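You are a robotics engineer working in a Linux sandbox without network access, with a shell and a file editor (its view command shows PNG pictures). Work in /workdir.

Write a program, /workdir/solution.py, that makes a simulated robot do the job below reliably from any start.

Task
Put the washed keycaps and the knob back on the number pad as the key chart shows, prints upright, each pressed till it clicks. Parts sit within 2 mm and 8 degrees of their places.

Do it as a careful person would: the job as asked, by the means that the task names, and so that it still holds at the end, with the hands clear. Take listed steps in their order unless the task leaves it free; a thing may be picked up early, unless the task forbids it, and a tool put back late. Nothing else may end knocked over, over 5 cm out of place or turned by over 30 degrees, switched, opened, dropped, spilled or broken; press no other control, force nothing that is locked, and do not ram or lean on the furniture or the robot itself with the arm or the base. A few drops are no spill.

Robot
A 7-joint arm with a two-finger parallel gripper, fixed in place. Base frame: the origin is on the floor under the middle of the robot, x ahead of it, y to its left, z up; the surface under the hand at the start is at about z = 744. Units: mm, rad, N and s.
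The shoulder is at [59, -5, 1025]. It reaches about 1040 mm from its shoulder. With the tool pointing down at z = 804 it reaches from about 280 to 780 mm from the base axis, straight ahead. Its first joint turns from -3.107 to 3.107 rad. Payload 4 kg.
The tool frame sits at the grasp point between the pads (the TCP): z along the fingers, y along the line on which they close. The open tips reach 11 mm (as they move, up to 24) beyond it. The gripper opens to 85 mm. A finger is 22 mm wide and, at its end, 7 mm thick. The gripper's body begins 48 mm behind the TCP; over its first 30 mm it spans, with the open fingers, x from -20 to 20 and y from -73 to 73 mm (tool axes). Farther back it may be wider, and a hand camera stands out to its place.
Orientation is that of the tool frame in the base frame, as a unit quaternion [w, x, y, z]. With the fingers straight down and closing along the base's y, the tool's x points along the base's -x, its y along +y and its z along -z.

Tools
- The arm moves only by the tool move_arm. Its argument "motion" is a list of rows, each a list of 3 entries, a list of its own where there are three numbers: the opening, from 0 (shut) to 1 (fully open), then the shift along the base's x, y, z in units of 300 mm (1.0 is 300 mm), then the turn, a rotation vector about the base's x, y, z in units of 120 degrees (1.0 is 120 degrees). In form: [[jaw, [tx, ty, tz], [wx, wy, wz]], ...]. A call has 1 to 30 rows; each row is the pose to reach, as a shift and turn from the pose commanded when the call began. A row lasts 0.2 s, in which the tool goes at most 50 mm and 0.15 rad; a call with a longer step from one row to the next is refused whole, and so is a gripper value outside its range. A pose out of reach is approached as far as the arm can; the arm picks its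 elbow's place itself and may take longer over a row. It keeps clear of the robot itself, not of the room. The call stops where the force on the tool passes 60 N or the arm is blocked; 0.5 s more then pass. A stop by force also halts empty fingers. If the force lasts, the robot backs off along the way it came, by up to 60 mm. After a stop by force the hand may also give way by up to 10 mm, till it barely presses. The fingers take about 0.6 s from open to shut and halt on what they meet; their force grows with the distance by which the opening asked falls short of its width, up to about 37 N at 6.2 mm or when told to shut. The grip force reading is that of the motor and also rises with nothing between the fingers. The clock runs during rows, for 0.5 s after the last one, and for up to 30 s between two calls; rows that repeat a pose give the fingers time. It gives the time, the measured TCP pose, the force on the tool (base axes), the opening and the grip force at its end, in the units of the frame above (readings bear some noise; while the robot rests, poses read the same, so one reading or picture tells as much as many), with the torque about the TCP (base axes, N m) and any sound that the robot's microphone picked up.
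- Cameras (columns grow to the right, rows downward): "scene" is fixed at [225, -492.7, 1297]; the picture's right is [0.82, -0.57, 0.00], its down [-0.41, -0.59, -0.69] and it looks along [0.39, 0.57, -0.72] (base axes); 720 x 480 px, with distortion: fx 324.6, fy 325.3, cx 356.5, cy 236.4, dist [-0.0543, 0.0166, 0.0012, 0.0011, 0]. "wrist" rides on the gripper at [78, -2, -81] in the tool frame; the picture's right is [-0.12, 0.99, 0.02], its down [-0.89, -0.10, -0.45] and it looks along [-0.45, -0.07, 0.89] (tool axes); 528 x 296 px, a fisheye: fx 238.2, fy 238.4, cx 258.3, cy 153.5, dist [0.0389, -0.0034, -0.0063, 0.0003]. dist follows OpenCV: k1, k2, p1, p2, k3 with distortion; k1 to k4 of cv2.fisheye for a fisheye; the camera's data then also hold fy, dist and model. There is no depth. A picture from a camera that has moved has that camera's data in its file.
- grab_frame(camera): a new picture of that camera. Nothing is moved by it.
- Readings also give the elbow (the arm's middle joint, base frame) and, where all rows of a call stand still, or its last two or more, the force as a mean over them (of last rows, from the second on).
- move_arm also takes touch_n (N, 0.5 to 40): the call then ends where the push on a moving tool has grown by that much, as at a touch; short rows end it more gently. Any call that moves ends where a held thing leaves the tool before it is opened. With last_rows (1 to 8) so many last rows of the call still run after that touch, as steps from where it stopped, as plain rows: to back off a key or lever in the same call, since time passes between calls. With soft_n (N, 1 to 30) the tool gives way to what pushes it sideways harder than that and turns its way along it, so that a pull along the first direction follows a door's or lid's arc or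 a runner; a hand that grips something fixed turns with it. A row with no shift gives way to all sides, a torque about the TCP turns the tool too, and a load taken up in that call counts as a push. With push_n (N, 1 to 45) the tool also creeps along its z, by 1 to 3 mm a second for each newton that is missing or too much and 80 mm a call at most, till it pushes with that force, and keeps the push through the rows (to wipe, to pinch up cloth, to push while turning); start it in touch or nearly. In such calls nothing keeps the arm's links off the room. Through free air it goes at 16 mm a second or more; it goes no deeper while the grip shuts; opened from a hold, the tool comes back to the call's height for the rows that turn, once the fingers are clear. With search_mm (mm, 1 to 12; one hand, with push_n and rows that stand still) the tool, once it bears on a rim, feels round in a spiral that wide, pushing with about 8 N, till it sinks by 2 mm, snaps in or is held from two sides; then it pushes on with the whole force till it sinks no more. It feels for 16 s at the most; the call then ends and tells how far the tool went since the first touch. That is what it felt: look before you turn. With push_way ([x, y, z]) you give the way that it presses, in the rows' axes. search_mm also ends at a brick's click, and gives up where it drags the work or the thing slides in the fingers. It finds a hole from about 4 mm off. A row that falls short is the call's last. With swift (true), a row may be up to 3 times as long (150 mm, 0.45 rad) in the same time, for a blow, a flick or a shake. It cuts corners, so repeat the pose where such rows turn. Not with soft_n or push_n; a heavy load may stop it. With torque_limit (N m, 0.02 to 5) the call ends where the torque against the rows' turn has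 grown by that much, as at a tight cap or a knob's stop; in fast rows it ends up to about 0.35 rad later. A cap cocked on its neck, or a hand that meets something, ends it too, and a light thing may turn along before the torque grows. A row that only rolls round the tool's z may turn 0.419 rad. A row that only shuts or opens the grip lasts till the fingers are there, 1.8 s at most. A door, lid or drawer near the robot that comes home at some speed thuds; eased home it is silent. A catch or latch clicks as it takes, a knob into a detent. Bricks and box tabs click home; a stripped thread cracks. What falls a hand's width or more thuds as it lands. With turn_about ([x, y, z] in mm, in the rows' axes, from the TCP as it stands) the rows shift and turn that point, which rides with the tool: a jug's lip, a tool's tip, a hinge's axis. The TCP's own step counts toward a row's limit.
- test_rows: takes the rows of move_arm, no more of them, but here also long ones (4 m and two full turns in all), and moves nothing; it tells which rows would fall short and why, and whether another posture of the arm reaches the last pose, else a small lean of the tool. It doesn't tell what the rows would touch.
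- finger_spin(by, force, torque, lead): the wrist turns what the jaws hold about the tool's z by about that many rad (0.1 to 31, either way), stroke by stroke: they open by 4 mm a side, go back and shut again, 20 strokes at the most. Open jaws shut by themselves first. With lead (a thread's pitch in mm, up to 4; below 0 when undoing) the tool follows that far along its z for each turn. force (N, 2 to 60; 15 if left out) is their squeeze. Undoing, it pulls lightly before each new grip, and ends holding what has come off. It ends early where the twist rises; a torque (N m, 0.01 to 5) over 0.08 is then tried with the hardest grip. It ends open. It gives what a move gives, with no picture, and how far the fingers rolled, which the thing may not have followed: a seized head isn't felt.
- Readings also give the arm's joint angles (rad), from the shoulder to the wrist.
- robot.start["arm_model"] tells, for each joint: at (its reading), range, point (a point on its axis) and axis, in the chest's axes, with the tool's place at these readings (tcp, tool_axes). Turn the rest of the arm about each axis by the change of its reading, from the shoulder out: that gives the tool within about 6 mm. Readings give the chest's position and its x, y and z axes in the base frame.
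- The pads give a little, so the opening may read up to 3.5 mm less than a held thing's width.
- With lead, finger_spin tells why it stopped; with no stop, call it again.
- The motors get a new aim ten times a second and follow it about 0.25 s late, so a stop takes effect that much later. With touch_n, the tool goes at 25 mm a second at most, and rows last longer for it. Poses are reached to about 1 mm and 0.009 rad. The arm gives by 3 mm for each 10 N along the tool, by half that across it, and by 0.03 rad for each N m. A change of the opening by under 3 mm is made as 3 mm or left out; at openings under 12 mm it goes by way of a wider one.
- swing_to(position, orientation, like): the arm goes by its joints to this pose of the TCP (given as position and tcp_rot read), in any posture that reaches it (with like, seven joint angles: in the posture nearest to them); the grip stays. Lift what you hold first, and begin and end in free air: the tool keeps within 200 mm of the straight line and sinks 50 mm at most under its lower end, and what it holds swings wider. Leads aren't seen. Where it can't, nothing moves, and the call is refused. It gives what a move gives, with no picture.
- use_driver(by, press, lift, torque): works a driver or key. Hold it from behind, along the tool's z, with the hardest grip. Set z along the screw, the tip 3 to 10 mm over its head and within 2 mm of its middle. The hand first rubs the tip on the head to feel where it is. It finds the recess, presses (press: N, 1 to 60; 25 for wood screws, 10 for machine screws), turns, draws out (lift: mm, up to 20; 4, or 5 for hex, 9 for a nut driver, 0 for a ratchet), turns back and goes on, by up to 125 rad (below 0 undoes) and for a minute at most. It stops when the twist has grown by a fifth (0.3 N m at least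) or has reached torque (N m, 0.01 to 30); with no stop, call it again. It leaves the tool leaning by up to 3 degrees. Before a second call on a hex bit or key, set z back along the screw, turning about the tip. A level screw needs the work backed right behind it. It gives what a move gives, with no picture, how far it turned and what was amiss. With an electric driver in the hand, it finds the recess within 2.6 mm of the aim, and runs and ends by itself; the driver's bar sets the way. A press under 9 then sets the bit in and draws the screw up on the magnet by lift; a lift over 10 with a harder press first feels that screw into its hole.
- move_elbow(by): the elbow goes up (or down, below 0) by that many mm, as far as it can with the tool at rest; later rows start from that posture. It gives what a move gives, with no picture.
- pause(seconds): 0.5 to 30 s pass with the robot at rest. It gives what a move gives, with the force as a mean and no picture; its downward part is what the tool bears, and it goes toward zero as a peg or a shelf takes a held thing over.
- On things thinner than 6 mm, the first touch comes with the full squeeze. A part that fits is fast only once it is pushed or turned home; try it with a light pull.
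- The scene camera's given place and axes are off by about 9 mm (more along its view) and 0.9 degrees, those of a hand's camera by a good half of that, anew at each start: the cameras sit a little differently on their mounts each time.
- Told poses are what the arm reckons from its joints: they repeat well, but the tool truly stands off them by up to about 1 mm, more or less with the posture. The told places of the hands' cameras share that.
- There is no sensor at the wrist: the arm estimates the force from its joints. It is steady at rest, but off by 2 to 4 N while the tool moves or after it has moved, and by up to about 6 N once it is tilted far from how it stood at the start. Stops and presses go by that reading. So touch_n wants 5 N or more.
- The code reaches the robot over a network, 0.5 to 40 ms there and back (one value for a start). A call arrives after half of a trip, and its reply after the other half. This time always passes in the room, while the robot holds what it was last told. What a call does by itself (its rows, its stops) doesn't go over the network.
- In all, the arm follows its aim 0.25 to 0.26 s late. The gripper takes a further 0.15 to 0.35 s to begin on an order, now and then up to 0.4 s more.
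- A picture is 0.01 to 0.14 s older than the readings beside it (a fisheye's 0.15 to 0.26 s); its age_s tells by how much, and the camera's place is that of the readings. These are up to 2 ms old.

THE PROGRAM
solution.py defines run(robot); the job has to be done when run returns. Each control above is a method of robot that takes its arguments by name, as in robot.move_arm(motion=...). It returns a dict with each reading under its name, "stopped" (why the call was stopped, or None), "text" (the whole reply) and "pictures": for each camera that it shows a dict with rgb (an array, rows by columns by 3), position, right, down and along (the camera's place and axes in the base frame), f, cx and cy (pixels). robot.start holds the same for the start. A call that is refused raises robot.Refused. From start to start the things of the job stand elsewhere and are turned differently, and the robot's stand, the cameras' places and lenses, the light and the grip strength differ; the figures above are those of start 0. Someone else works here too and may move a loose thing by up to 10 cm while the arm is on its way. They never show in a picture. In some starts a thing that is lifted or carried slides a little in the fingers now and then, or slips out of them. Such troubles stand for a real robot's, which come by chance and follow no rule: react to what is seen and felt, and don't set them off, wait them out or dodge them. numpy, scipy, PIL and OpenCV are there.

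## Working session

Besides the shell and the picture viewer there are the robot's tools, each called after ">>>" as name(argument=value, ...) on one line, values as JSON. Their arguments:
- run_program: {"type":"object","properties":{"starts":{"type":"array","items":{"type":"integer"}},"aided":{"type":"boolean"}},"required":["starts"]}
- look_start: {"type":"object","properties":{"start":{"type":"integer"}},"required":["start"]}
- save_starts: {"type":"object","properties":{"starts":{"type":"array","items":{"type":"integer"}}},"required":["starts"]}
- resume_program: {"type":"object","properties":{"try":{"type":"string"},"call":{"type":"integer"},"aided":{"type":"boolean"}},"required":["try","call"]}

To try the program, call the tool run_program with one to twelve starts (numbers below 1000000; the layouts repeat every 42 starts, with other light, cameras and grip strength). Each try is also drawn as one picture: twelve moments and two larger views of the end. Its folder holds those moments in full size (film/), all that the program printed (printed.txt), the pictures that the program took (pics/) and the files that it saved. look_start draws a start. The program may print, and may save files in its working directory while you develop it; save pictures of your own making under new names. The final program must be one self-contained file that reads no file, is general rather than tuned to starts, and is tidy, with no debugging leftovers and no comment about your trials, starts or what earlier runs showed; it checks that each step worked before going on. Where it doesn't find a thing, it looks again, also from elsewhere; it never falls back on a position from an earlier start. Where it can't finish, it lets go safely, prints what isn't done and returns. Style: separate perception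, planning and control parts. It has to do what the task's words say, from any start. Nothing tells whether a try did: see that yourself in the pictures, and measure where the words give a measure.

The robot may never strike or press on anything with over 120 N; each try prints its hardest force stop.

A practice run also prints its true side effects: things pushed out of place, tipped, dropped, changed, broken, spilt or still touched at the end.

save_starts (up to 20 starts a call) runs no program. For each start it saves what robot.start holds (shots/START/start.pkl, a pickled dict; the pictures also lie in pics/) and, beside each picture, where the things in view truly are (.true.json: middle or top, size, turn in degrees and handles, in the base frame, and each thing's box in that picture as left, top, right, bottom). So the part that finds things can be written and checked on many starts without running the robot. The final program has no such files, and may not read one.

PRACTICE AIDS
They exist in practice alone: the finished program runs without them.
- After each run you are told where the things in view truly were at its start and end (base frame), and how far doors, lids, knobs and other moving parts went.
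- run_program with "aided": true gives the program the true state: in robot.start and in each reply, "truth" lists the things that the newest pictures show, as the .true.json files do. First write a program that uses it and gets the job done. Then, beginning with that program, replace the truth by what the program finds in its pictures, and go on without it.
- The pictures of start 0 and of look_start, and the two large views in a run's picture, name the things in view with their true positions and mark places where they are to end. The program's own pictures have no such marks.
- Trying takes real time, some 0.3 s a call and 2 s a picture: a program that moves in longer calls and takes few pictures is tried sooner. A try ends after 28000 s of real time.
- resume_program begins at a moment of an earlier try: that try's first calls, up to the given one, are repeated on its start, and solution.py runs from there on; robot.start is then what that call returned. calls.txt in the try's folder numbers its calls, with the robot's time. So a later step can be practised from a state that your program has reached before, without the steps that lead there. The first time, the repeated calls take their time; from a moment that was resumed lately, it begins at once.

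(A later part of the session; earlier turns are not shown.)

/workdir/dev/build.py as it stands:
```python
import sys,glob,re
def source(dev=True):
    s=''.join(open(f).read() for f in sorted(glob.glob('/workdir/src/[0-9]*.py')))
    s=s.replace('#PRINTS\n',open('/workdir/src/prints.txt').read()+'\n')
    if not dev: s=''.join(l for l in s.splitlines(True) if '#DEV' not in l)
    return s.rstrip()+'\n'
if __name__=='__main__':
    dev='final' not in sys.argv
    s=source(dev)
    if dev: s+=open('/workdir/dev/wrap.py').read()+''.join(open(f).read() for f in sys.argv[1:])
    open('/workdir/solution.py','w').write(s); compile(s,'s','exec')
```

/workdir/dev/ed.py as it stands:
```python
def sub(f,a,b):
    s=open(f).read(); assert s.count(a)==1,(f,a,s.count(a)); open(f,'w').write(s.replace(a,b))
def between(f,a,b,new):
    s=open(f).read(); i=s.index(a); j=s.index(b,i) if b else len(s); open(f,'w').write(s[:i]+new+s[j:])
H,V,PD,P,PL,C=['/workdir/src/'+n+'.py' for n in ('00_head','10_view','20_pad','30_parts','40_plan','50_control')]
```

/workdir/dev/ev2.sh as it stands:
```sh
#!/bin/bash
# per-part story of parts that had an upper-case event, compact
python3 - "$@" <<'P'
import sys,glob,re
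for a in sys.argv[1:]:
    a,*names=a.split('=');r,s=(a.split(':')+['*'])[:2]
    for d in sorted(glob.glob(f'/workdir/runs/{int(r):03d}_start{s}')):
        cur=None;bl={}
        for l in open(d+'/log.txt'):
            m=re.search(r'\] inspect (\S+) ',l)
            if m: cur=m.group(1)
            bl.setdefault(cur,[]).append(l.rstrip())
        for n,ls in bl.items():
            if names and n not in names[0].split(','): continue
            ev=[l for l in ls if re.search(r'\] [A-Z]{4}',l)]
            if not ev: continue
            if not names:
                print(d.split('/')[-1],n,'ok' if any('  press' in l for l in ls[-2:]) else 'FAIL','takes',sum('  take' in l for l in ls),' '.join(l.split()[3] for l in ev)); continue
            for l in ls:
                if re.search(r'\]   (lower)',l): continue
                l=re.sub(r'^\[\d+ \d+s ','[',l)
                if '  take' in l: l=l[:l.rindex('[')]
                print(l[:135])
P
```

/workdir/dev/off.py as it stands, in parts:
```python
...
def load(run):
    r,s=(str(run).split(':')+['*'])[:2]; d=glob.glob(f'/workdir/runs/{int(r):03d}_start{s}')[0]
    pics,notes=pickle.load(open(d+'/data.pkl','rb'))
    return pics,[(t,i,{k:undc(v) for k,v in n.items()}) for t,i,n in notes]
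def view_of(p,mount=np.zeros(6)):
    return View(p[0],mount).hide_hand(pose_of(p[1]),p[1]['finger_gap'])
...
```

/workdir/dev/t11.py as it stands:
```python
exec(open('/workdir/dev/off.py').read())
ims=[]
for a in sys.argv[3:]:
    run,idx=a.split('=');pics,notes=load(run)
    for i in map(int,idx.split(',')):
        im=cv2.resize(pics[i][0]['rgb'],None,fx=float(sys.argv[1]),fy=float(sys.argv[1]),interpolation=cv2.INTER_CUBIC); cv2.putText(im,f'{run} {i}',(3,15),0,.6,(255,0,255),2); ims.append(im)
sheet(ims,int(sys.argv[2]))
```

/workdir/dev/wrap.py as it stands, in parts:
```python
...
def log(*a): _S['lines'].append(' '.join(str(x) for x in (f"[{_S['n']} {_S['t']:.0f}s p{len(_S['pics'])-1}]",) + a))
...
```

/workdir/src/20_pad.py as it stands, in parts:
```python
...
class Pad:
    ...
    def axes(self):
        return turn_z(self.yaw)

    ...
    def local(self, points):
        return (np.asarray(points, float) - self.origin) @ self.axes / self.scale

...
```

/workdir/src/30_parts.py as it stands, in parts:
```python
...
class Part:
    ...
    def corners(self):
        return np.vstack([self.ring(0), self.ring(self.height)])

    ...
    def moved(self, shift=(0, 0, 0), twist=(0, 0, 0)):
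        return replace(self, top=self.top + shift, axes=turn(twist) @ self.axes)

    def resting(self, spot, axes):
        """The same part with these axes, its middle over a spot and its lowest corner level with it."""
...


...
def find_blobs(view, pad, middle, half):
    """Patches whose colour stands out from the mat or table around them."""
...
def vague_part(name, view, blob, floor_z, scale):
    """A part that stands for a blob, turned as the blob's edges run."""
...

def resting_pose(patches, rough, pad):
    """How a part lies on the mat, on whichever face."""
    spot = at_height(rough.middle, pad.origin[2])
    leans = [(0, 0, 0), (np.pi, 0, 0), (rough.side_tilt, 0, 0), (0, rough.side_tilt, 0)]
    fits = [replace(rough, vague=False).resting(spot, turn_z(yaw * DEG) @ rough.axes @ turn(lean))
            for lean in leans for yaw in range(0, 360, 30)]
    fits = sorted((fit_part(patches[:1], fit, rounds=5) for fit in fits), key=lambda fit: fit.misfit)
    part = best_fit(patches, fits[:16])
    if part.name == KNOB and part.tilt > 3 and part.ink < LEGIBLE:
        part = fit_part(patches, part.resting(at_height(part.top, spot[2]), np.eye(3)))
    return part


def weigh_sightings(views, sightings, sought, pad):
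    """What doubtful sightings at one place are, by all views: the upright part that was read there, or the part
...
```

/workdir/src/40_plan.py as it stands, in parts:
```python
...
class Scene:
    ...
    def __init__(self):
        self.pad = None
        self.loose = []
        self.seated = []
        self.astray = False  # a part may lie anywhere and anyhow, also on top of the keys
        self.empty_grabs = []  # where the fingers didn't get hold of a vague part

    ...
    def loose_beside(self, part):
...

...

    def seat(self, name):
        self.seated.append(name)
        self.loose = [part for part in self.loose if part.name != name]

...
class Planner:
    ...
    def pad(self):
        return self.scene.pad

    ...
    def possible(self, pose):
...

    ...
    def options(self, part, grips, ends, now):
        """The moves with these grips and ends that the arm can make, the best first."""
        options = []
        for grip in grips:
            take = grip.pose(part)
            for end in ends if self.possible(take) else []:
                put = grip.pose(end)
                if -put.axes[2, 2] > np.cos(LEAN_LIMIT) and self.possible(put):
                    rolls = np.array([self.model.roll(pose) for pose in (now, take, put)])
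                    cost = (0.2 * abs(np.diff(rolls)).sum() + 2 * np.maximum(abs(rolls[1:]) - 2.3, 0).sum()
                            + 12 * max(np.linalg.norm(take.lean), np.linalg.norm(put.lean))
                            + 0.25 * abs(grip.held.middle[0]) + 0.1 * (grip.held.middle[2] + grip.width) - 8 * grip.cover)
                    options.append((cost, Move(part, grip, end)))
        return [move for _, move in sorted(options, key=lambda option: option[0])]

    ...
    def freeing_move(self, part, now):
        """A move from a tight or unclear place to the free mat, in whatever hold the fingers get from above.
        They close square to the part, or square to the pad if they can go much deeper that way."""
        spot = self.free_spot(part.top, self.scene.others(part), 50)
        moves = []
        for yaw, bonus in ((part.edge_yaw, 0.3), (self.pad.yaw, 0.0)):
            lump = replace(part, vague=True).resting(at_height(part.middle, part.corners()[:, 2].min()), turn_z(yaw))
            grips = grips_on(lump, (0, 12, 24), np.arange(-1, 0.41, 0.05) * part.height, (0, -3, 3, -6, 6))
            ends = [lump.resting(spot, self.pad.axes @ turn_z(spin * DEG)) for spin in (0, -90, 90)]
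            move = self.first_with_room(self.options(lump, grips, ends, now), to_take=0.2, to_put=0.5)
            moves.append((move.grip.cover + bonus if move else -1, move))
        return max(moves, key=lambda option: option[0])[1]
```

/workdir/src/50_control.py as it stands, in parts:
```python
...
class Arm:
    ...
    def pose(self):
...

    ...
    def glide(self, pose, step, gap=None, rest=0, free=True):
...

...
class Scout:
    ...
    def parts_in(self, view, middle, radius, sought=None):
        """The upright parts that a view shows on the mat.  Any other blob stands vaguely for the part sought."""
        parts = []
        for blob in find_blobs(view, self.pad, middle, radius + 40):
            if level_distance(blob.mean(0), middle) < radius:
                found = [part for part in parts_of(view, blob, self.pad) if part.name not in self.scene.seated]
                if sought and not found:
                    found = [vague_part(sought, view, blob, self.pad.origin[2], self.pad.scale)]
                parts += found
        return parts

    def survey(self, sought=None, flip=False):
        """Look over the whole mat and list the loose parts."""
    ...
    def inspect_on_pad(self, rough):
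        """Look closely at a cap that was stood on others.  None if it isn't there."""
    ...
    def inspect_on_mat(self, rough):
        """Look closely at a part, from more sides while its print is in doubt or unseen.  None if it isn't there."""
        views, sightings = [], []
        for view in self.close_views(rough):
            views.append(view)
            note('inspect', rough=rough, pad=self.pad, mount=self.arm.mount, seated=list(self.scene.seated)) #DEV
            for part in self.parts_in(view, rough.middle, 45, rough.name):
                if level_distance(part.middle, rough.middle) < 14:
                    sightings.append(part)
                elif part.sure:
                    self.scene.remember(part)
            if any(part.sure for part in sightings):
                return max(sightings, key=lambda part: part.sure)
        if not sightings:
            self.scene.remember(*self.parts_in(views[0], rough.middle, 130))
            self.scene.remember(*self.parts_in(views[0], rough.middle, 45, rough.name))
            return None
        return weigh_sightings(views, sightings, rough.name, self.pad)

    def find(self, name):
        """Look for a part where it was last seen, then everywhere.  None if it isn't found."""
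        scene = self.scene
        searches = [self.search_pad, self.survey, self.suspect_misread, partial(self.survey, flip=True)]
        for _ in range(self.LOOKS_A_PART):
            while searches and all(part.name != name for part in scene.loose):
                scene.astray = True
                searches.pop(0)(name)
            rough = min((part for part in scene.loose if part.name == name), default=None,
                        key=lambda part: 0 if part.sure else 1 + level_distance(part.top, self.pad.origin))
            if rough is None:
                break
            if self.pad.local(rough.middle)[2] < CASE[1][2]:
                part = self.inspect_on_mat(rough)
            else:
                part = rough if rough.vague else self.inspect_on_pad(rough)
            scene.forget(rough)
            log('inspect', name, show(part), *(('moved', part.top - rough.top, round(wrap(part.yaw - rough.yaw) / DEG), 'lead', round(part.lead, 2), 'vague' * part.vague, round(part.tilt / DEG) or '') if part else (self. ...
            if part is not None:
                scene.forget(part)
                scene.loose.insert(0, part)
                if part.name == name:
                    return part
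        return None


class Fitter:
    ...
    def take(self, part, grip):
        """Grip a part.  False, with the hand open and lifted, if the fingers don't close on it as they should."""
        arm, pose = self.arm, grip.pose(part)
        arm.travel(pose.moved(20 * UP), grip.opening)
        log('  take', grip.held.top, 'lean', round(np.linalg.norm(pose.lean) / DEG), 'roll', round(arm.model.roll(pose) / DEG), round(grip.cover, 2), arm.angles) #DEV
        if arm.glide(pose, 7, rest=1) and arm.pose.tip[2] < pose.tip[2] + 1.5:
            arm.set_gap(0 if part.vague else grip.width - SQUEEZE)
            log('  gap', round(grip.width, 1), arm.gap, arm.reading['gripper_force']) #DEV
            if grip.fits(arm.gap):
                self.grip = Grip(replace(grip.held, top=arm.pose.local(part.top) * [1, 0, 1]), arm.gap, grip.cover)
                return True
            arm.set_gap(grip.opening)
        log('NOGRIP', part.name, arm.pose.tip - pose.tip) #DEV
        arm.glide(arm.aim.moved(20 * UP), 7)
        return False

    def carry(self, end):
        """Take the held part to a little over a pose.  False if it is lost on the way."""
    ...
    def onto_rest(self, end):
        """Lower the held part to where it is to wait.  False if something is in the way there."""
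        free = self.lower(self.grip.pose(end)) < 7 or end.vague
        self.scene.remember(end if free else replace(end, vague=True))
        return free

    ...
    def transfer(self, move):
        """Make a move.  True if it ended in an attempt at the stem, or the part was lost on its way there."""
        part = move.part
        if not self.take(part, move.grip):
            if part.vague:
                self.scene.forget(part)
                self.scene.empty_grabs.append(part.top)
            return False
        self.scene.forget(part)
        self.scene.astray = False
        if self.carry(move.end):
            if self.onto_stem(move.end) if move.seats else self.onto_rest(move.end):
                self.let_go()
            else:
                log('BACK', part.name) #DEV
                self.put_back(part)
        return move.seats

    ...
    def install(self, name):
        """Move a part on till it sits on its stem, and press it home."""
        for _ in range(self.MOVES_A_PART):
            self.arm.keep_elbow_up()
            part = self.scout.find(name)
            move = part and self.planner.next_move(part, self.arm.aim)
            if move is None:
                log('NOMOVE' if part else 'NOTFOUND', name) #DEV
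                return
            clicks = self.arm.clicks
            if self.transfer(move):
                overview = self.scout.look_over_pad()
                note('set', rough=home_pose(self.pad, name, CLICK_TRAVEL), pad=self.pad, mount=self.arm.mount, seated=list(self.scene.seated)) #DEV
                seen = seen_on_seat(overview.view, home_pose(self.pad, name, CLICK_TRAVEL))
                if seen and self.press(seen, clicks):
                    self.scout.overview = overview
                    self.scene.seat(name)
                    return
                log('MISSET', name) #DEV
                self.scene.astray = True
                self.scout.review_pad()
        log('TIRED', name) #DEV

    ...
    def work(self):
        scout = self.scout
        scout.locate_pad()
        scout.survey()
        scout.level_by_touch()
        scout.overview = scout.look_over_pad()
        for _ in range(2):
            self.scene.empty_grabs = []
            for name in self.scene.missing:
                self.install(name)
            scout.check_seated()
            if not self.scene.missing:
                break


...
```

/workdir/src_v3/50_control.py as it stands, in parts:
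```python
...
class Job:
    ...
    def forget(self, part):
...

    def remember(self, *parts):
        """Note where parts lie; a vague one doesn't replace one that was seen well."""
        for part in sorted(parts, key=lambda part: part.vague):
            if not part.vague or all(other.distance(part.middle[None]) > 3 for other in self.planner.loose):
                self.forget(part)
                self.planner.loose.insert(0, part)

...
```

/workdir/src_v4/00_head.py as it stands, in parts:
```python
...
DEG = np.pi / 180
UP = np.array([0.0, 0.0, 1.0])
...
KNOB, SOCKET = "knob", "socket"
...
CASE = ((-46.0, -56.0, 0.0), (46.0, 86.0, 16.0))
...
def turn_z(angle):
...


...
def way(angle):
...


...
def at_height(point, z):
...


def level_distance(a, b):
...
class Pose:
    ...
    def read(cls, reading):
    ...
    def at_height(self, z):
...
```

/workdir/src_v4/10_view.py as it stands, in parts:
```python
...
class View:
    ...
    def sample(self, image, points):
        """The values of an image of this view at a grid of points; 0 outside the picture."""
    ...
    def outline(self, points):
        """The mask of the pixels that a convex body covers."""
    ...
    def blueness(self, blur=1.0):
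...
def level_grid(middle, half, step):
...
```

>>> run_program(starts=[4,9,11,26,29,35], aided=true)

```text
start 4: the program ran to its end; ended at 1542 s after 933 calls; force stops 0; side effects: none; picture: runs/017_start4/film.png
truly, at the start (base frame, mm): keycap middle [121.0, -666.0, 758.0], turned -93.0 degrees; keycap middle [383.0, -527.0, 758.0], turned -86.0 degrees; keycap middle [103.0, -583.0, 758.0], turned -142.0 degrees; keycap middle [217.0, -581.0, 758.0], turned 133.0 degrees; long keycap middle [220.0, -657.0, 758.0], turned 149.0 degrees; long keycap middle [146.0, -613.0, 758.0], turned -79.0 degrees; wide keycap middle [172.0, -504.0, 758.0], turned -65.0 degrees; keycap middle [496.0, -493.0, 758.0], turned 17.0 degrees; keycap middle [454.0, -619.0, 758.0], turned 168.0 degrees; keycap middle [389.0, -456.0, 758.0], turned 122.0 degrees; keycap middle [463.0, -539.0, 758.0], turned -107.0 degrees; keycap middle [518.0, -429.0, 758.0], turned 26.0 degrees; keycap middle [170.0, -674.0, 758.0], turned -63.0 degrees; keycap middle [422.0, -482.0, 758.0], turned 14.0 degrees; keycap middle [413.0, -589.0, 758.0], turned 160.0 degrees; keycap middle [88.0, -528.0, 758.0], turned -130.0 degrees
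truly, at the end (base frame, mm): keycap middle [326.0, -581.0, 778.0], turned -168.0 degrees; keycap middle [308.0, -585.0, 778.0], turned -168.0 degrees; keycap middle [290.0, -589.0, 778.0], turned -169.0 degrees; keycap middle [272.0, -593.0, 778.0], turned -168.0 degrees; long keycap middle [266.0, -566.0, 778.0], turned -168.0 degrees; long keycap middle [258.0, -530.0, 778.0], turned -169.0 degrees; wide keycap middle [302.0, -511.0, 778.0], turned -168.0 degrees; keycap middle [274.0, -517.0, 778.0], turned -168.0 degrees; keycap middle [314.0, -527.0, 778.0], turned -167.0 degrees; keycap middle [296.0, -531.0, 778.0], turned -167.0 degrees; keycap middle [278.0, -535.0, 778.0], turned -167.0 degrees; keycap middle [318.0, -545.0, 778.0], turned -168.0 degrees; keycap middle [300.0, -549.0, 778.0], turned -170.0 degrees; keycap middle [282.0, -553.0, 778.0], turned -168.0 degrees; keycap middle [322.0, -563.0, 778.0], turned -168.0 degrees; keycap middle [304.0, -567.0, 778.0], turned -166.0 degrees
All keycaps and the knob have clicked home.
{'DROP': 9, 'MISSET': 6, 'TIRED': 2, 'SQUARE': 1, 'STOPPED': 1, 'NOGRIP': 1}

start 9: the program ran to its end; ended at 1184 s after 693 calls; force stops 0; side effects: none; picture: runs/017_start9/film.png
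truly, at the start (base frame, mm): keycap middle [700.0, 248.0, 751.0], turned -36.0 degrees; keycap middle [745.0, -163.0, 751.0], turned 111.0 degrees; keycap middle [655.0, -143.0, 751.0], turned -1.0 degrees; keycap middle [701.0, 313.0, 751.0], turned -19.0 degrees; long keycap middle [731.0, -101.0, 751.0], turned 98.0 degrees; long keycap middle [765.0, -31.0, 751.0], turned -71.0 degrees; wide keycap middle [624.0, -67.0, 751.0], turned -149.0 degrees; keycap middle [697.0, -43.0, 751.0], turned 156.0 degrees; keycap middle [809.0, -51.0, 751.0], turned 111.0 degrees; keycap middle [638.0, 167.0, 751.0], turned 65.0 degrees; keycap middle [600.0, 145.0, 751.0], turned 120.0 degrees; keycap middle [553.0, 203.0, 751.0], turned 42.0 degrees; keycap middle [662.0, -82.0, 751.0], turned 109.0 degrees; keycap middle [640.0, 290.0, 751.0], turned -123.0 degrees; keycap middle [632.0, 209.0, 751.0], turned -134.0 degrees; keycap middle [716.0, 175.0, 751.0], turned 82.0 degrees
truly, at the end (base frame, mm): keycap middle [704.0, 105.0, 772.0], turned -76.0 degrees; keycap middle [708.0, 86.0, 772.0], turned -76.0 degrees; keycap middle [713.0, 68.0, 772.0], turned -76.0 degrees; keycap middle [717.0, 50.0, 772.0], turned -76.0 degrees; long keycap middle [690.0, 43.0, 772.0], turned -76.0 degrees; long keycap middle [653.0, 34.0, 772.0], turned -77.0 degrees; wide keycap middle [633.0, 77.0, 772.0], turned -76.0 degrees; keycap middle [640.0, 50.0, 772.0], turned -76.0 degrees; keycap middle [649.0, 91.0, 772.0], turned -76.0 degrees; keycap middle [654.0, 73.0, 772.0], turned -76.0 degrees; keycap middle [658.0, 55.0, 772.0], turned -76.0 degrees; keycap middle [667.0, 96.0, 772.0], turned -76.0 degrees; keycap middle [672.0, 77.0, 772.0], turned -76.0 degrees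; keycap middle [676.0, 59.0, 772.0], turned -76.0 degrees; keycap middle [686.0, 100.0, 772.0], turned -76.0 degrees; keycap middle [690.0, 82.0, 772.0], turned -76.0 degrees
All keycaps and the knob have clicked home.
{'DROP': 5, 'MISSET': 3, 'NOTFOUND': 1, 'MISS': 11, 'NOGRIP': 11, 'TIRED': 1}

start 11: the program ran to its end; ended at 2228 s after 1131 calls; force stops 0; side effects: none; picture: runs/017_start11/film.png
truly, at the start (base frame, mm): keycap middle [681.0, -168.0, 743.0], turned -36.0 degrees; keycap middle [608.0, -278.0, 743.0], turned -176.0 degrees; keycap middle [689.0, -300.0, 743.0], turned 130.0 degrees; keycap middle [748.0, 184.0, 743.0], turned -44.0 degrees; long keycap middle [763.0, -140.0, 743.0], turned -65.0 degrees; long keycap middle [608.0, -161.0, 743.0], turned 95.0 degrees; wide keycap middle [681.0, -233.0, 743.0], turned -112.0 degrees; keycap middle [676.0, 60.0, 743.0], turned -86.0 degrees; keycap middle [750.0, 58.0, 743.0], turned 27.0 degrees; keycap middle [753.0, -283.0, 743.0], turned 131.0 degrees; keycap middle [690.0, 115.0, 743.0], turned -156.0 degrees; keycap middle [613.0, -215.0, 743.0], turned -7.0 degrees; keycap middle [756.0, -223.0, 743.0], turned 51.0 degrees; keycap middle [582.0, 99.0, 743.0], turned -89.0 degrees; keycap middle [684.0, 175.0, 743.0], turned -54.0 degrees; keycap middle [592.0, 49.0, 743.0], turned 18.0 degrees
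truly, at the end (base frame, mm): keycap middle [710.0, -32.0, 764.0], turned -86.0 degrees; keycap middle [711.0, -51.0, 764.0], turned -87.0 degrees; keycap middle [713.0, -70.0, 764.0], turned -86.0 degrees; keycap middle [714.0, -89.0, 764.0], turned -86.0 degrees; long keycap middle [685.0, -91.0, 764.0], turned -86.0 degrees; long keycap middle [647.0, -93.0, 764.0], turned -87.0 degrees; wide keycap middle [635.0, -47.0, 764.0], turned -87.0 degrees; keycap middle [637.0, -75.0, 764.0], turned -87.0 degrees; keycap middle [653.0, -36.0, 764.0], turned -86.0 degrees; keycap middle [655.0, -55.0, 764.0], turned -87.0 degrees; keycap middle [656.0, -74.0, 764.0], turned -86.0 degrees; keycap middle [672.0, -35.0, 764.0], turned -86.0 degrees; keycap middle [674.0, -54.0, 764.0], turned -87.0 degrees; keycap middle [675.0, -73.0, 764.0], turned -87.0 degrees; keycap middle [691.0, -34.0, 764.0], turned -86.0 degrees; keycap middle [692.0, -53.0, 764.0], turned -86.0 degrees
All keycaps and the knob have clicked home.
{'DROP': 11, 'MISSET': 7, 'TIRED': 1}

start 26: the program ran to its end; ended at 1114 s after 663 calls; force stops 0; side effects: none; picture: runs/017_start26/film.png
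truly, at the start (base frame, mm): keycap middle [689.0, -144.0, 753.0], turned -133.0 degrees; keycap middle [703.0, 77.0, 753.0], turned -29.0 degrees; keycap middle [688.0, 108.0, 753.0], turned -47.0 degrees; keycap middle [548.0, 235.0, 753.0], turned -132.0 degrees; long keycap middle [613.0, -138.0, 753.0], turned 2.0 degrees; long keycap middle [693.0, -224.0, 753.0], turned -112.0 degrees; wide keycap middle [732.0, -118.0, 753.0], turned 141.0 degrees; keycap middle [639.0, 67.0, 753.0], turned -104.0 degrees; keycap middle [637.0, -248.0, 753.0], turned -151.0 degrees; keycap middle [734.0, -191.0, 753.0], turned -11.0 degrees; keycap middle [613.0, 153.0, 753.0], turned 44.0 degrees; keycap middle [771.0, -256.0, 753.0], turned -158.0 degrees; keycap middle [677.0, -261.0, 753.0], turned -160.0 degrees; keycap middle [564.0, 80.0, 753.0], turned 157.0 degrees; keycap middle [703.0, 188.0, 753.0], turned -48.0 degrees; keycap middle [649.0, 103.0, 753.0], turned 64.0 degrees
truly, at the end (base frame, mm): keycap middle [682.0, -15.0, 774.0], turned -82.0 degrees; keycap middle [685.0, -34.0, 774.0], turned -82.0 degrees; keycap middle [687.0, -52.0, 774.0], turned -82.0 degrees; keycap middle [690.0, -70.0, 774.0], turned -83.0 degrees; long keycap middle [662.0, -74.0, 774.0], turned -82.0 degrees; long keycap middle [625.0, -79.0, 774.0], turned -82.0 degrees; wide keycap middle [610.0, -35.0, 774.0], turned -82.0 degrees; keycap middle [613.0, -62.0, 774.0], turned -82.0 degrees; keycap middle [627.0, -23.0, 774.0], turned -81.0 degrees; keycap middle [629.0, -41.0, 774.0], turned -83.0 degrees; keycap middle [632.0, -60.0, 774.0], turned -82.0 degrees; keycap middle [645.0, -20.0, 774.0], turned -83.0 degrees; keycap middle [648.0, -39.0, 774.0], turned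 -82.0 degrees; keycap middle [650.0, -57.0, 774.0], turned -82.0 degrees; keycap middle [664.0, -18.0, 774.0], turned -82.0 degrees; keycap middle [666.0, -36.0, 774.0], turned -82.0 degrees
All keycaps and the knob have clicked home.
{'DROP': 5, 'MISSET': 3, 'SQUARE': 1, 'NOGRIP': 2}

start 29: the program ran to its end; ended at 958 s after 606 calls; force stops 0; side effects: none; picture: runs/017_start29/film.png
truly, at the start (base frame, mm): keycap middle [649.0, 78.0, 745.0], turned -69.0 degrees; keycap middle [531.0, -162.0, 745.0], turned -144.0 degrees; keycap middle [623.0, -105.0, 745.0], turned -41.0 degrees; keycap middle [586.0, 133.0, 745.0], turned 139.0 degrees; long keycap middle [550.0, -106.0, 745.0], turned -39.0 degrees; long keycap middle [671.0, -101.0, 745.0], turned -68.0 degrees; wide keycap middle [619.0, -150.0, 745.0], turned -110.0 degrees; keycap middle [541.0, 55.0, 745.0], turned -107.0 degrees; keycap middle [610.0, 92.0, 745.0], turned 70.0 degrees; keycap middle [532.0, -226.0, 745.0], turned -65.0 degrees; keycap middle [647.0, 194.0, 745.0], turned 96.0 degrees; keycap middle [603.0, -231.0, 745.0], turned -99.0 degrees; keycap middle [668.0, -147.0, 745.0], turned 69.0 degrees; keycap middle [679.0, -197.0, 745.0], turned 84.0 degrees; keycap middle [537.0, 106.0, 745.0], turned 49.0 degrees; keycap middle [675.0, 131.0, 745.0], turned 63.0 degrees
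truly, at the end (base frame, mm): keycap middle [627.0, 14.0, 765.0], turned -86.0 degrees; keycap middle [628.0, -3.0, 765.0], turned -86.0 degrees; keycap middle [630.0, -21.0, 765.0], turned -86.0 degrees; keycap middle [631.0, -39.0, 765.0], turned -86.0 degrees; long keycap middle [604.0, -41.0, 765.0], turned -87.0 degrees; long keycap middle [568.0, -43.0, 765.0], turned -86.0 degrees; wide keycap middle [556.0, 1.0, 765.0], turned -86.0 degrees; keycap middle [558.0, -26.0, 765.0], turned -86.0 degrees; keycap middle [574.0, 11.0, 765.0], turned -87.0 degrees; keycap middle [575.0, -7.0, 765.0], turned -86.0 degrees; keycap middle [576.0, -25.0, 765.0], turned -87.0 degrees; keycap middle [591.0, 12.0, 765.0], turned -86.0 degrees; keycap middle [593.0, -6.0, 765.0], turned -86.0 degrees; keycap middle [594.0, -24.0, 765.0], turned -86.0 degrees; keycap middle [609.0, 13.0, 765.0], turned -87.0 degrees; keycap middle [611.0, -5.0, 765.0], turned -86.0 degrees
All keycaps and the knob have clicked home.
{'DROP': 6, 'MISSET': 5, 'SQUARE': 1}

start 35: the program ran to its end; ended at 1536 s after 900 calls; force stops 0; side effects: none; picture: runs/017_start35/film.png
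truly, at the start (base frame, mm): keycap middle [687.0, 19.0, 744.0], turned 167.0 degrees; keycap middle [772.0, -74.0, 744.0], turned 10.0 degrees; keycap middle [630.0, -97.0, 744.0], turned 11.0 degrees; keycap middle [583.0, 354.0, 744.0], turned 33.0 degrees; long keycap middle [709.0, -37.0, 744.0], turned -41.0 degrees; long keycap middle [638.0, 27.0, 744.0], turned 138.0 degrees; wide keycap middle [740.0, 43.0, 744.0], turned -109.0 degrees; keycap middle [784.0, -41.0, 744.0], turned 7.0 degrees; keycap middle [726.0, 270.0, 744.0], turned 3.0 degrees; keycap middle [608.0, 188.0, 744.0], turned -120.0 degrees; keycap middle [723.0, 213.0, 744.0], turned 23.0 degrees; keycap middle [650.0, 200.0, 744.0], turned -155.0 degrees; keycap middle [560.0, 253.0, 744.0], turned 3.0 degrees; keycap middle [695.0, -91.0, 744.0], turned -58.0 degrees; keycap middle [657.0, 362.0, 744.0], turned 77.0 degrees; keycap middle [626.0, 281.0, 744.0], turned -31.0 degrees
truly, at the end (base frame, mm): keycap middle [695.0, 147.0, 764.0], turned -78.0 degrees; keycap middle [699.0, 130.0, 764.0], turned -78.0 degrees; keycap middle [702.0, 112.0, 764.0], turned -78.0 degrees; keycap middle [706.0, 95.0, 764.0], turned -78.0 degrees; long keycap middle [680.0, 90.0, 764.0], turned -78.0 degrees; long keycap middle [646.0, 82.0, 764.0], turned -78.0 degrees; wide keycap middle [628.0, 123.0, 764.0], turned -79.0 degrees; keycap middle [633.0, 98.0, 764.0], turned -78.0 degrees; keycap middle [643.0, 136.0, 764.0], turned -78.0 degrees; keycap middle [647.0, 119.0, 764.0], turned -78.0 degrees; keycap middle [651.0, 101.0, 764.0], turned -79.0 degrees; keycap middle [660.0, 140.0, 764.0], turned -78.0 degrees; keycap middle [664.0, 122.0, 764.0], turned -78.0 degrees; keycap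 middle [668.0, 105.0, 764.0], turned -78.0 degrees; keycap middle [678.0, 143.0, 764.0], turned -78.0 degrees; keycap middle [681.0, 126.0, 764.0], turned -78.0 degrees
All keycaps and the knob have clicked home.
{'DROP': 10, 'MISSET': 9, 'MISS': 11, 'NOGRIP': 11, 'TIRED': 1, 'SQUARE': 1, 'STOPPED': 1, 'BACK': 1}
```

```bash
cd /workdir && export OMP_NUM_THREADS=1; dev/ev2.sh 17 | cut -c1-110 | grep -E "TIRED|NOTF|BACK|NOGRIP|STOP"
```

```text
017_start11 knob FAIL takes 24 DROP MISSET TIRED
017_start26 8 ok takes 7 DROP NOGRIP NOGRIP
017_start35 0 FAIL takes 14 DROP MISSET MISS NOGRIP MISS NOGRIP MISS NOGRIP MISS NOGRIP MISS NOGRIP MISS NOGRI
017_start4 - ok takes 13 DROP MISSET TIRED
017_start4 x FAIL takes 16 TIRED DROP
017_start4 3 ok takes 3 STOPPED NOGRIP
017_start9 - ok takes 4 DROP MISSET NOTFOUND
017_start9 8 FAIL takes 14 DROP MISS NOGRIP MISS NOGRIP MISS NOGRIP MISS NOGRIP MISS NOGRIP MISS NOGRIP MISS N
```

```bash
cd /workdir && export OMP_NUM_THREADS=1; f(){ dev/ev2.sh $1 | grep -v -E "  set |  again|resting" | cut -c1-125; }; f 17:11=knob | sed -n '4,28p'; echo; f 17:4=- | sed -n '4,24p'; echo; f 17:4=x | head -9; echo; f 17:35=0 | sed -n '4,16p'; echo; f 17:9=-| sed -n '4,14p'; echo; f 17:9=8 | sed -n '4,14p'
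```

```text
[p146] DROP knob [-49.8  27.4  69. ]
[p147] MISSET knob
[p156] survey 1 lacks [] vague [] unsure [('knob', 0.43, 1.0)]
[p159] inspect knob knob m0.12 i0.81 moved [ -2.5  12.8 -14.5] 167 lead 1.0  180
[p159]   take [4.3 0.  7.9] lean 36 roll 75 0.34 
[p159]   gap 20.0 19.2 16.3
[p159]   elbow [-0.489, 1.393, -0.62, 0.77, -0.236, 1.36, 1.976] [-0.325, 1.318, -0.063, 0.787, -0.766, 1.473, 2.185]
[p162] inspect knob knob m0.32 i0.00 moved [  2.6 -16.3   0. ] 90 lead 1.0  93
[p162]   take [-6.3  0.  -6.7] lean 33 roll 104 0.65 
[p162]   gap 20.0 19.7 24.2
[p162]   elbow [0.635, 1.292, 0.674, 0.834, 0.023, 1.312, 1.276] [0.471, 1.239, 0.173, 0.819, 0.503, 1.37, 1.059]
[p165] inspect knob knob m0.14 i0.71 moved [  0.6   6.8 -17. ] -130 lead 1.0  180
[p165]   take [4.3 0.  7.9] lean 36 roll 57 0.34 
[p165]   gap 20.0 19.7 24.8
[p165]   elbow [-0.485, 1.388, -0.623, 0.785, -0.234, 1.346, 1.972] [-0.319, 1.312, -0.072, 0.798, -0.763, 1.463, 2.182]
[p168] inspect knob knob m0.31 i0.00 moved [  2.8 -15.8   0. ] -90 lead 1.0  93
[p168]   take [-6.3  0.  -6.7] lean 33 roll 104 0.65 
[p168]   gap 20.0 19.7 24.9
[p168]   elbow [0.634, 1.293, 0.682, 0.829, 0.012, 1.319, 1.288] [0.461, 1.237, 0.15, 0.815, 0.518, 1.379, 1.058]
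[p171] inspect knob knob m0.14 i0.74 moved [  1.1   7.8 -17. ] -138 lead 1.0  180
[p171]   take [-5.4  0.   8.7] lean 48 roll 91 0.25 
[p171]   gap 20.0 19.2 20.6
[p174] inspect knob knob m0.19 i0.00 moved [-2.4 16.4  0. ] 0 lead 1.0  93
[p174]   take [ 6.3  0.  -6.7] lean 33 roll 71 0.65 
[p174]   gap 20.0 19.7 22.9

[p19] DROP - [51.7 32.6 69.5]
[p20] MISSET -
[p22] change 1012 [16.7 42.2 25. ]
[p23] inspect - - m0.05 i1.48 T[1.4 0.1 0.7] -0 0 moved [ 0.1 -0.4  0. ] 0 lead 1.27
[p23]   take [ 0.   0.  -7.5] lean 0 roll 14 0.7 
[p23]   gap 16.5 16.8 18.1
[p24] inspect - - m0.05 i1.58 T[1.2 0.1 0.7] 0 0 moved [-0.  -0.5  0. ] 0 lead 1.4
[p24]   take [ 0.   0.  -7.5] lean 0 roll -1 0.7 
[p24]   gap 16.5 16.8 18.1
[p25] inspect - - m0.04 i1.71 T[1.4 0.3 0.7] -0 0 moved [ 0.2 -0.3  0. ] 0 lead 1.53
[p25]   take [ 0.   0.  -7.5] lean 0 roll -2 0.7 
[p25]   gap 16.5 16.8 18.0
[p26] inspect - - m0.05 i1.52 T[ 0.8 -0.2  0.7] 0 0 moved [ 0.5 -0.8  0. ] 0 lead 1.35
[p26]   take [ 0.   0.  -7.5] lean 0 roll -1 0.7 
[p26]   gap 16.5 16.8 17.9
[p27] inspect - - m0.05 i1.64 T[ 1.4 -0.4  0.7] -0 0 moved [0.1 0.  0. ] -1 lead 1.46
[p27]   take [ 0.   0.  -7.5] lean 0 roll -2 0.7 
[p27]   gap 16.5 16.8 18.6
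[p28] inspect - - m0.05 i1.53 T[0.6 0.4 0.7] 0 0 moved [ 0.4 -0.2  0. ] 0 lead 1.36
[p28]   take [ 0.   0.  -7.5] lean 0 roll -1 0.7 
[p28]   gap 16.5 16.8 18.3

[p48] inspect x x m0.06 i1.89 T[ 1.2 -0.8  0.7] -1 0 moved [-0.  -0.6 -0. ] 0 lead 1.71
[p48]   take [ 0.   0.  -7.5] lean 0 roll 33 0.7 
[p48]   gap 16.5 16.8 17.4
[p49] inspect x x m0.04 i2.28 T[1.2 0.1 0.7] 1 0 moved [ 0.2 -0.   0. ] 1 lead 2.06
[p49]   take [ 0.   0.  -7.5] lean 0 roll 8 0.7 
[p49]   gap 16.5 16.8 18.3
[p50] inspect x x m0.04 i2.30 T[1.  0.2 0.7] 0 0 moved [0.  0.1 0. ] 0 lead 2.08
[p50]   take [ 0.   0.  -7.5] lean 0 roll 8 0.7 
[p50]   gap 16.5 16.8 18.0

[p119] DROP 0 [ -8.6 -32.4  71.1]
[p120] MISSET 0
[p129] survey 7 lacks ['2'] vague [] unsure [('0', 0.23, 0.11)]
[p130] inspect 0 0 m0.23 i0.83 T[-0.5 -0.9 -5.7] -179 21 moved [ 0.6 -0.6  0. ] 1 lead 0.26
[p130]   take [ 0.   0.  -6.2] lean 0 roll -66 0.61 
[p130] MISS [0.1 0.3 5.3] [ 0.6 -1.   8.4] [0.492, 0.967, 0.368, 1.269, -0.368, 0.97, -0.904]
[p130] NOGRIP 0 [0.1 0.3 5.3]
[p131] inspect 0 0 m0.23 i0.85 T[-0.3 -1.1 -5.7] -178 21 moved [ 0.2 -0.2  0. ] 1 lead 0.24
[p131]   take [ 0.   0.  -6.2] lean 0 roll -65 0.61 
[p131] MISS [ 0.4 -0.1  5.2] [-1.2 -1.2  8.3] [0.496, 0.969, 0.372, 1.269, -0.37, 0.97, -0.878]
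[p131] NOGRIP 0 [ 0.4 -0.1  5.2]
[p132] inspect 0 0 m0.25 i0.79 T[-0.1 -1.1 -5.7] -178 21 moved [ 0.1 -0.1  0. ] -1 lead 0.28
[p132]   take [ 0.   0.  -6.2] lean 0 roll -65 0.61 

[p19] DROP - [-49.1  56.4  69.7]
[p20] MISSET -
[p29] survey 17 lacks ['-'] vague [] unsure []
[p36] survey 18 lacks ['-', 'knob'] vague [array([-73.2,  61.7]), array([-227.6,  -74.7])] unsure [('-', 0.0, 1.0), ('-', 0.0
[p39] inspect - None [-73.2  61.7  11. ]
[p40] inspect - knob m0.06 i0.00 moved [1.2 2.4 3.5] -37 lead 1.0
[p40] NOTFOUND -
[p125] inspect - - m0.12 i0.05 T[-0.5 -1.  -0. ] 180 104 moved [-1.  -2.9 -3.7] -92 lead 1.0  99
[p125]   take [13.   0.   0.7] lean 33 roll -80 0.29 
[p125]   gap 17.9 17.5 28.2
[p125]   elbow [0.897, 1.33, 1.051, 0.819, -0.482, 1.384, -1.63] [0.733, 1.211, 0.44, 0.799, 0.11, 1.337, -1.899]

[p71] DROP 8 [-64.9  38.3  69.4]
[p73] inspect 8 8 m0.03 i2.10 T[ 0.1 -0.2  0.4] -0 0 moved [-1.7  6.1  0. ] 9 lead 0.93
[p73]   take [ 0.   0.  -7.7] lean 0 roll 108 0.7 
[p73] MISS [ 4.   3.8 10. ] [ 1.3  3.1 11.8] [0.155, 1.07, -0.162, 0.96, 0.152, 1.105, 1.805]
[p73] NOGRIP 8 [ 4.   3.8 10. ]
[p74] inspect 8 8 m0.02 i2.68 T[-0.2 -0.1  0.4] -0 0 moved [-0.2  0.1  0. ] 0 lead 1.43
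[p74]   take [ 0.   0.  -7.7] lean 0 roll 108 0.7 
[p74] MISS [3.6 3.7 9.4] [ 0.2  2.9 11.6] [0.159, 1.068, -0.15, 0.962, 0.138, 1.103, 1.813]
[p74] NOGRIP 8 [3.6 3.7 9.4]
[p75] inspect 8 8 m0.02 i2.81 T[ 0.4 -0.   0.4] -1 0 moved [-1.4 -0.9  0. ] 0 lead 1.57
[p75]   take [ 0.   0.  -7.7] lean 0 roll 108 0.7 
```

```bash
cd /workdir && export OMP_NUM_THREADS=1; python3 dev/t11.py 1.0 3 17:9=37,38,39 17:4=18,22 17:35=130; python3 - <<'E'
exec(open('/workdir/dev/off.py').read())
pics,notes=load('17:9')
for i in (37,38,39):
    n=[x for x in notes if x[1]==i][0][2]; v=view_of(pics[i],n['mount']); r=n['rough']; pad=n['pad']
    print([(len(b),pad.local(b.mean(0)).round()) for b in find_blobs(v,pad,r.middle,85)], r.middle)
    g=level_grid(r.middle,24,6); print((v.sample(v.blueness(),g)*10).round().astype(int)) if i==37 else 0
E
grep again runs/017_start4/log.txt | head -3
```

```text
[(773, array([-86.,  63.,   6.])), (369, array([-106.,  -10.,    6.])), (258, array([-147.,   -3.,    6.]))] [716.06 152.96 751.41]
[[ 5  5  5  5  5  4  0  0  0]
 [ 5  5  5  5  5  5  0 -1 -1]
 [ 5  5  5  5  5  5  5  5  5]
 [ 5  5  3  1  2  5  5  5  5]
 [ 5  5  1  1  1  2  5  5  5]
 [ 5  5  1  0  1  4  5  5  5]
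 [ 5  5  4  2  0  1  5  5  5]
 [ 5  4  4 -2 -2 -2  5  5  5]
 [ 5  5  4 -2 -2 -2  4  5  5]]
[(781, array([-88.,  64.,   6.])), (416, array([-105.,  -10.,    6.])), (311, array([-146.,   -3.,    6.]))] [716.06 152.96 751.41]
[(853, array([-85.,  62.,   6.])), (406, array([-106.,  -10.,    6.])), (275, array([-148.,   -3.,    6.]))] [716.06 152.96 751.41]
[57 87s p21]   again 0.97 [0. 0. 0.] 0.0
[59 89s p22]   again 0.97 [0. 0. 0.] 0.0
[179 285s p36]   again 0.96 [0. 0. 0.] 0.0
```

View /workdir/out/a.png

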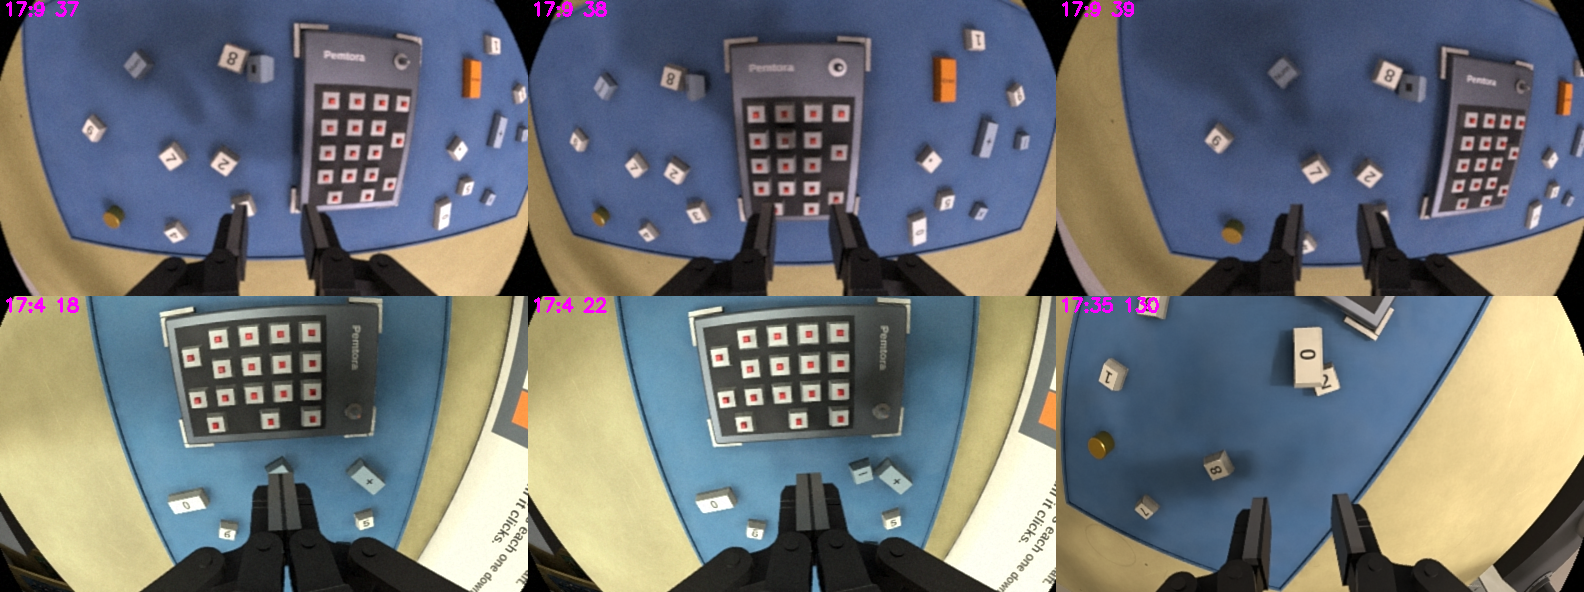

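```bash
cd /workdir && export OMP_NUM_THREADS=1; sed -n '/# ---- the loose parts/,/def survey/p' src/50_control.py; cat > /tmp/e.py <<'E'
exec(open('/workdir/dev/ed.py').read())
sub(C,'''                if sought and not found:
                    found = [vague_part(sought, view, blob, self.pad.origin[2], self.pad.scale)]
                parts += found
''','''                parts += found
                if sought and len(rest := unexplained(view, blob, found)) > 120:
                    parts.append(vague_part(sought, view, rest, self.pad.origin[2], self.pad.scale))
''')
sub(P,'''def resting_pose(''','''def unexplained(view, blob, parts):
    """The points of a blob that these parts don't cover."""
    for part in parts:
        covered = ndimage.binary_dilation(view.outline(part.corners()), iterations=3)
        blob = blob[view.sample(covered, blob[None])[0] < 0.5] if len(blob) else blob
    return blob


def resting_pose(''')
sub(C,'''        return weigh_sightings(views, sightings, rough.name, self.pad)
''','''        part = weigh_sightings(views, sightings, rough.name, self.pad)
        if part and part.name == rough.name == KNOB and part.axes[:2, 2] @ rough.axes[:2, 2] < -0.5:
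            # On its side the knob looks the same either way round; it still points the way it was laid down.
            part = part.resting(at_height(part.middle, self.pad.origin[2]), turn_z(np.pi) @ part.axes)
        return part
''')
sub(C,'''                if part.name == name:
                    return part
''','''                if part.name == name:
                    if part.sure:
                        scene.loose = [other for other in scene.loose if not (other.vague and scene.on_pad(other))]
                    return part
''')
sub(C,'''            if self.pad.local(rough.middle)[2] < CASE[1][2]:
                part = self.inspect_on_mat(rough)
            else:
                part = rough if rough.vague else self.inspect_on_pad(rough)
''','''            if scene.on_pad(rough):
                part = rough if rough.vague else self.inspect_on_pad(rough)
            else:
                part = self.inspect_on_mat(rough)
''')
sub(C,'replace(end, vague=True))','replace(end, misfit=1.0))')
between(PL,'    def remember','    def seat(','''    def on_pad(self, part):
        return self.pad.local(part.middle)[2] > CASE[1][2]

    def failed_grabs_at(self, part):
        return [pose for spot, pose in self.failed_grabs if level_distance(part.middle, spot) < 8]

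    def remember(self, *parts):
        """Note where parts lie.  A vague one doesn't replace one that was seen well, and isn't noted where the
        fingers have found nothing three times."""
        for part in sorted(parts, key=lambda part: part.vague):
            beside = self.loose_beside(part)
            if not part.vague or len(beside) == len(self.loose) and len(self.failed_grabs_at(part)) < 3:
                self.loose = [part] + beside

''')
sub(PL,"self.empty_grabs = []  # where the fingers didn't get hold of a vague part","self.failed_grabs = []  # where the fingers didn't get hold of a part, and their pose")
sub(PL,'''        options = []
        for grip in grips:
            take = grip.pose(part)
            for end in ends if self.possible(take) else []:
''','''        options, failed = [], self.scene.failed_grabs_at(part)
        for grip in grips:
            take = grip.pose(part)
            untried = all(abs(take.axes[:, 1] @ pose.axes[:, 1]) < np.cos(20 * DEG) for pose in failed)
            for end in ends if untried and self.possible(take) else []:
''')
sub(PL,'"""The moves with these grips and ends that the arm can make, the best first."""','"""The moves with these grips and ends that the arm can make, the best first; no failed grab is repeated."""')
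sub(PL,'''((part.edge_yaw, 0.3), (self.pad.yaw, 0.0)):''','''((part.edge_yaw, 0.4), (self.pad.yaw, 0.1), (part.edge_yaw + 45 * DEG, 0.0)):''')
sub(PL,'They close square to the part, or square to the pad if they can go much deeper that way.','They close square to the part unless they can go much deeper another way.')
sub(C,'''            if part.vague:
                self.scene.forget(part)
                self.scene.empty_grabs.append(part.top)
            return False
''','''            self.scene.failed_grabs.append((part.middle, move.grip.pose(part)))
            if part.vague and self.scene.on_pad(part):
                self.scene.forget(part)
            return False
''')
sub(C,'self.scene.empty_grabs = []','self.scene.failed_grabs = []')
sub(C,'''        if arm.glide(pose, 7, rest=1) and arm.pose.tip[2] < pose.tip[2] + 1.5:
''','''        went = arm.glide(pose, 7, rest=1)
        short = arm.pose.tip[2] - pose.tip[2]
        if went and short < (7.0 if part.vague else 1.5):
            if short > 1.5:
                arm.glide(pose.moved(short * UP), 7)
''')
sub(C,'''            if move is None:
                log('NOMOVE' if part else 'NOTFOUND', name) #DEV
                return
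''','''            if move is None:
                log('NOMOVE' if part else 'NOTFOUND', name) #DEV
                if part and part.vague:
                    self.scene.forget(part)
                    continue
                return
''')
E
python3 /tmp/e.py; sed -n '/def install/,/def put_down/p' src/50_control.py
```

```text
    # ---- the loose parts ----

    def parts_in(self, view, middle, radius, sought=None):
        """The upright parts that a view shows on the mat.  Any other blob stands vaguely for the part sought."""
        parts = []
        for blob in find_blobs(view, self.pad, middle, radius + 40):
            if level_distance(blob.mean(0), middle) < radius:
                found = [part for part in parts_of(view, blob, self.pad) if part.name not in self.scene.seated]
                if sought and not found:
                    found = [vague_part(sought, view, blob, self.pad.origin[2], self.pad.scale)]
                parts += found
        return parts

    def survey(self, sought=None, flip=False):
    def install(self, name):
        """Move a part on till it sits on its stem, and press it home."""
        for _ in range(self.MOVES_A_PART):
            self.arm.keep_elbow_up()
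            part = self.scout.find(name)
            move = part and self.planner.next_move(part, self.arm.aim)
            if move is None:
                log('NOMOVE' if part else 'NOTFOUND', name) #DEV
                if part and part.vague:
                    self.scene.forget(part)
                    continue
                return
            clicks = self.arm.clicks
            if self.transfer(move):
                overview = self.scout.look_over_pad()
                note('set', rough=home_pose(self.pad, name, CLICK_TRAVEL), pad=self.pad, mount=self.arm.mount, seated=list(self.scene.seated)) #DEV
                seen = seen_on_seat(overview.view, home_pose(self.pad, name, CLICK_TRAVEL))
                if seen and self.press(seen, clicks):
                    self.scout.overview = overview
                    self.scene.seat(name)
                    return
                log('MISSET', name) #DEV
                self.scene.astray = True
                self.scout.review_pad()
        log('TIRED', name) #DEV

    def put_down(self):
```

```bash
cd /workdir && export OMP_NUM_THREADS=1; cat > /tmp/e.py <<'E'
exec(open('/workdir/dev/ed.py').read())
sub(C,'''                if part and part.vague:
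                    self.scene.forget(part)
                    continue
''','')
between(C,'''            self.scene.failed_grabs.append(''','        if self.carry(move.end):','''            self.scene.missed(part, move.grip.pose(part))
            return False
        self.scene.taken(part)
''')
sub(PL,'''    def seat(self, name):''','''    def missed(self, part, pose):
        """Note a failed grab.  A vague part on the pad has to be looked for anew."""
        self.failed_grabs.append((part.middle, pose))
        self.forget(part)
        if not (part.vague and self.on_pad(part)):
            self.remember(part)

    def taken(self, part):
        self.failed_grabs = [(spot, pose) for spot, pose in self.failed_grabs if level_distance(part.middle, spot) > 20]
        self.forget(part)
        self.astray = False

    def seat(self, name):''')
sub(C,'''        """Lower the held part to where it is to wait.  False if something is in the way there."""
''','''        """Lower the held part to where it is to wait.  False if something lies there; that is noted as doubtful."""
''')
E
python3 /tmp/e.py; python3 dev/build.py dev/hook_drop.py; python3 dev/t26.py 17:9=39 16:4=56
```

```text
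17:9 - tilt 0 near [(21, '8'), (75, '2')] gap 15 yaw 1 -> ('FREE', 0, 0.87, 0)
16:4 Num tilt 99 near [(98, '5'), (116, '9')] gap 7 yaw -32 -> ('FREE', 0, 0.7, 0)
```

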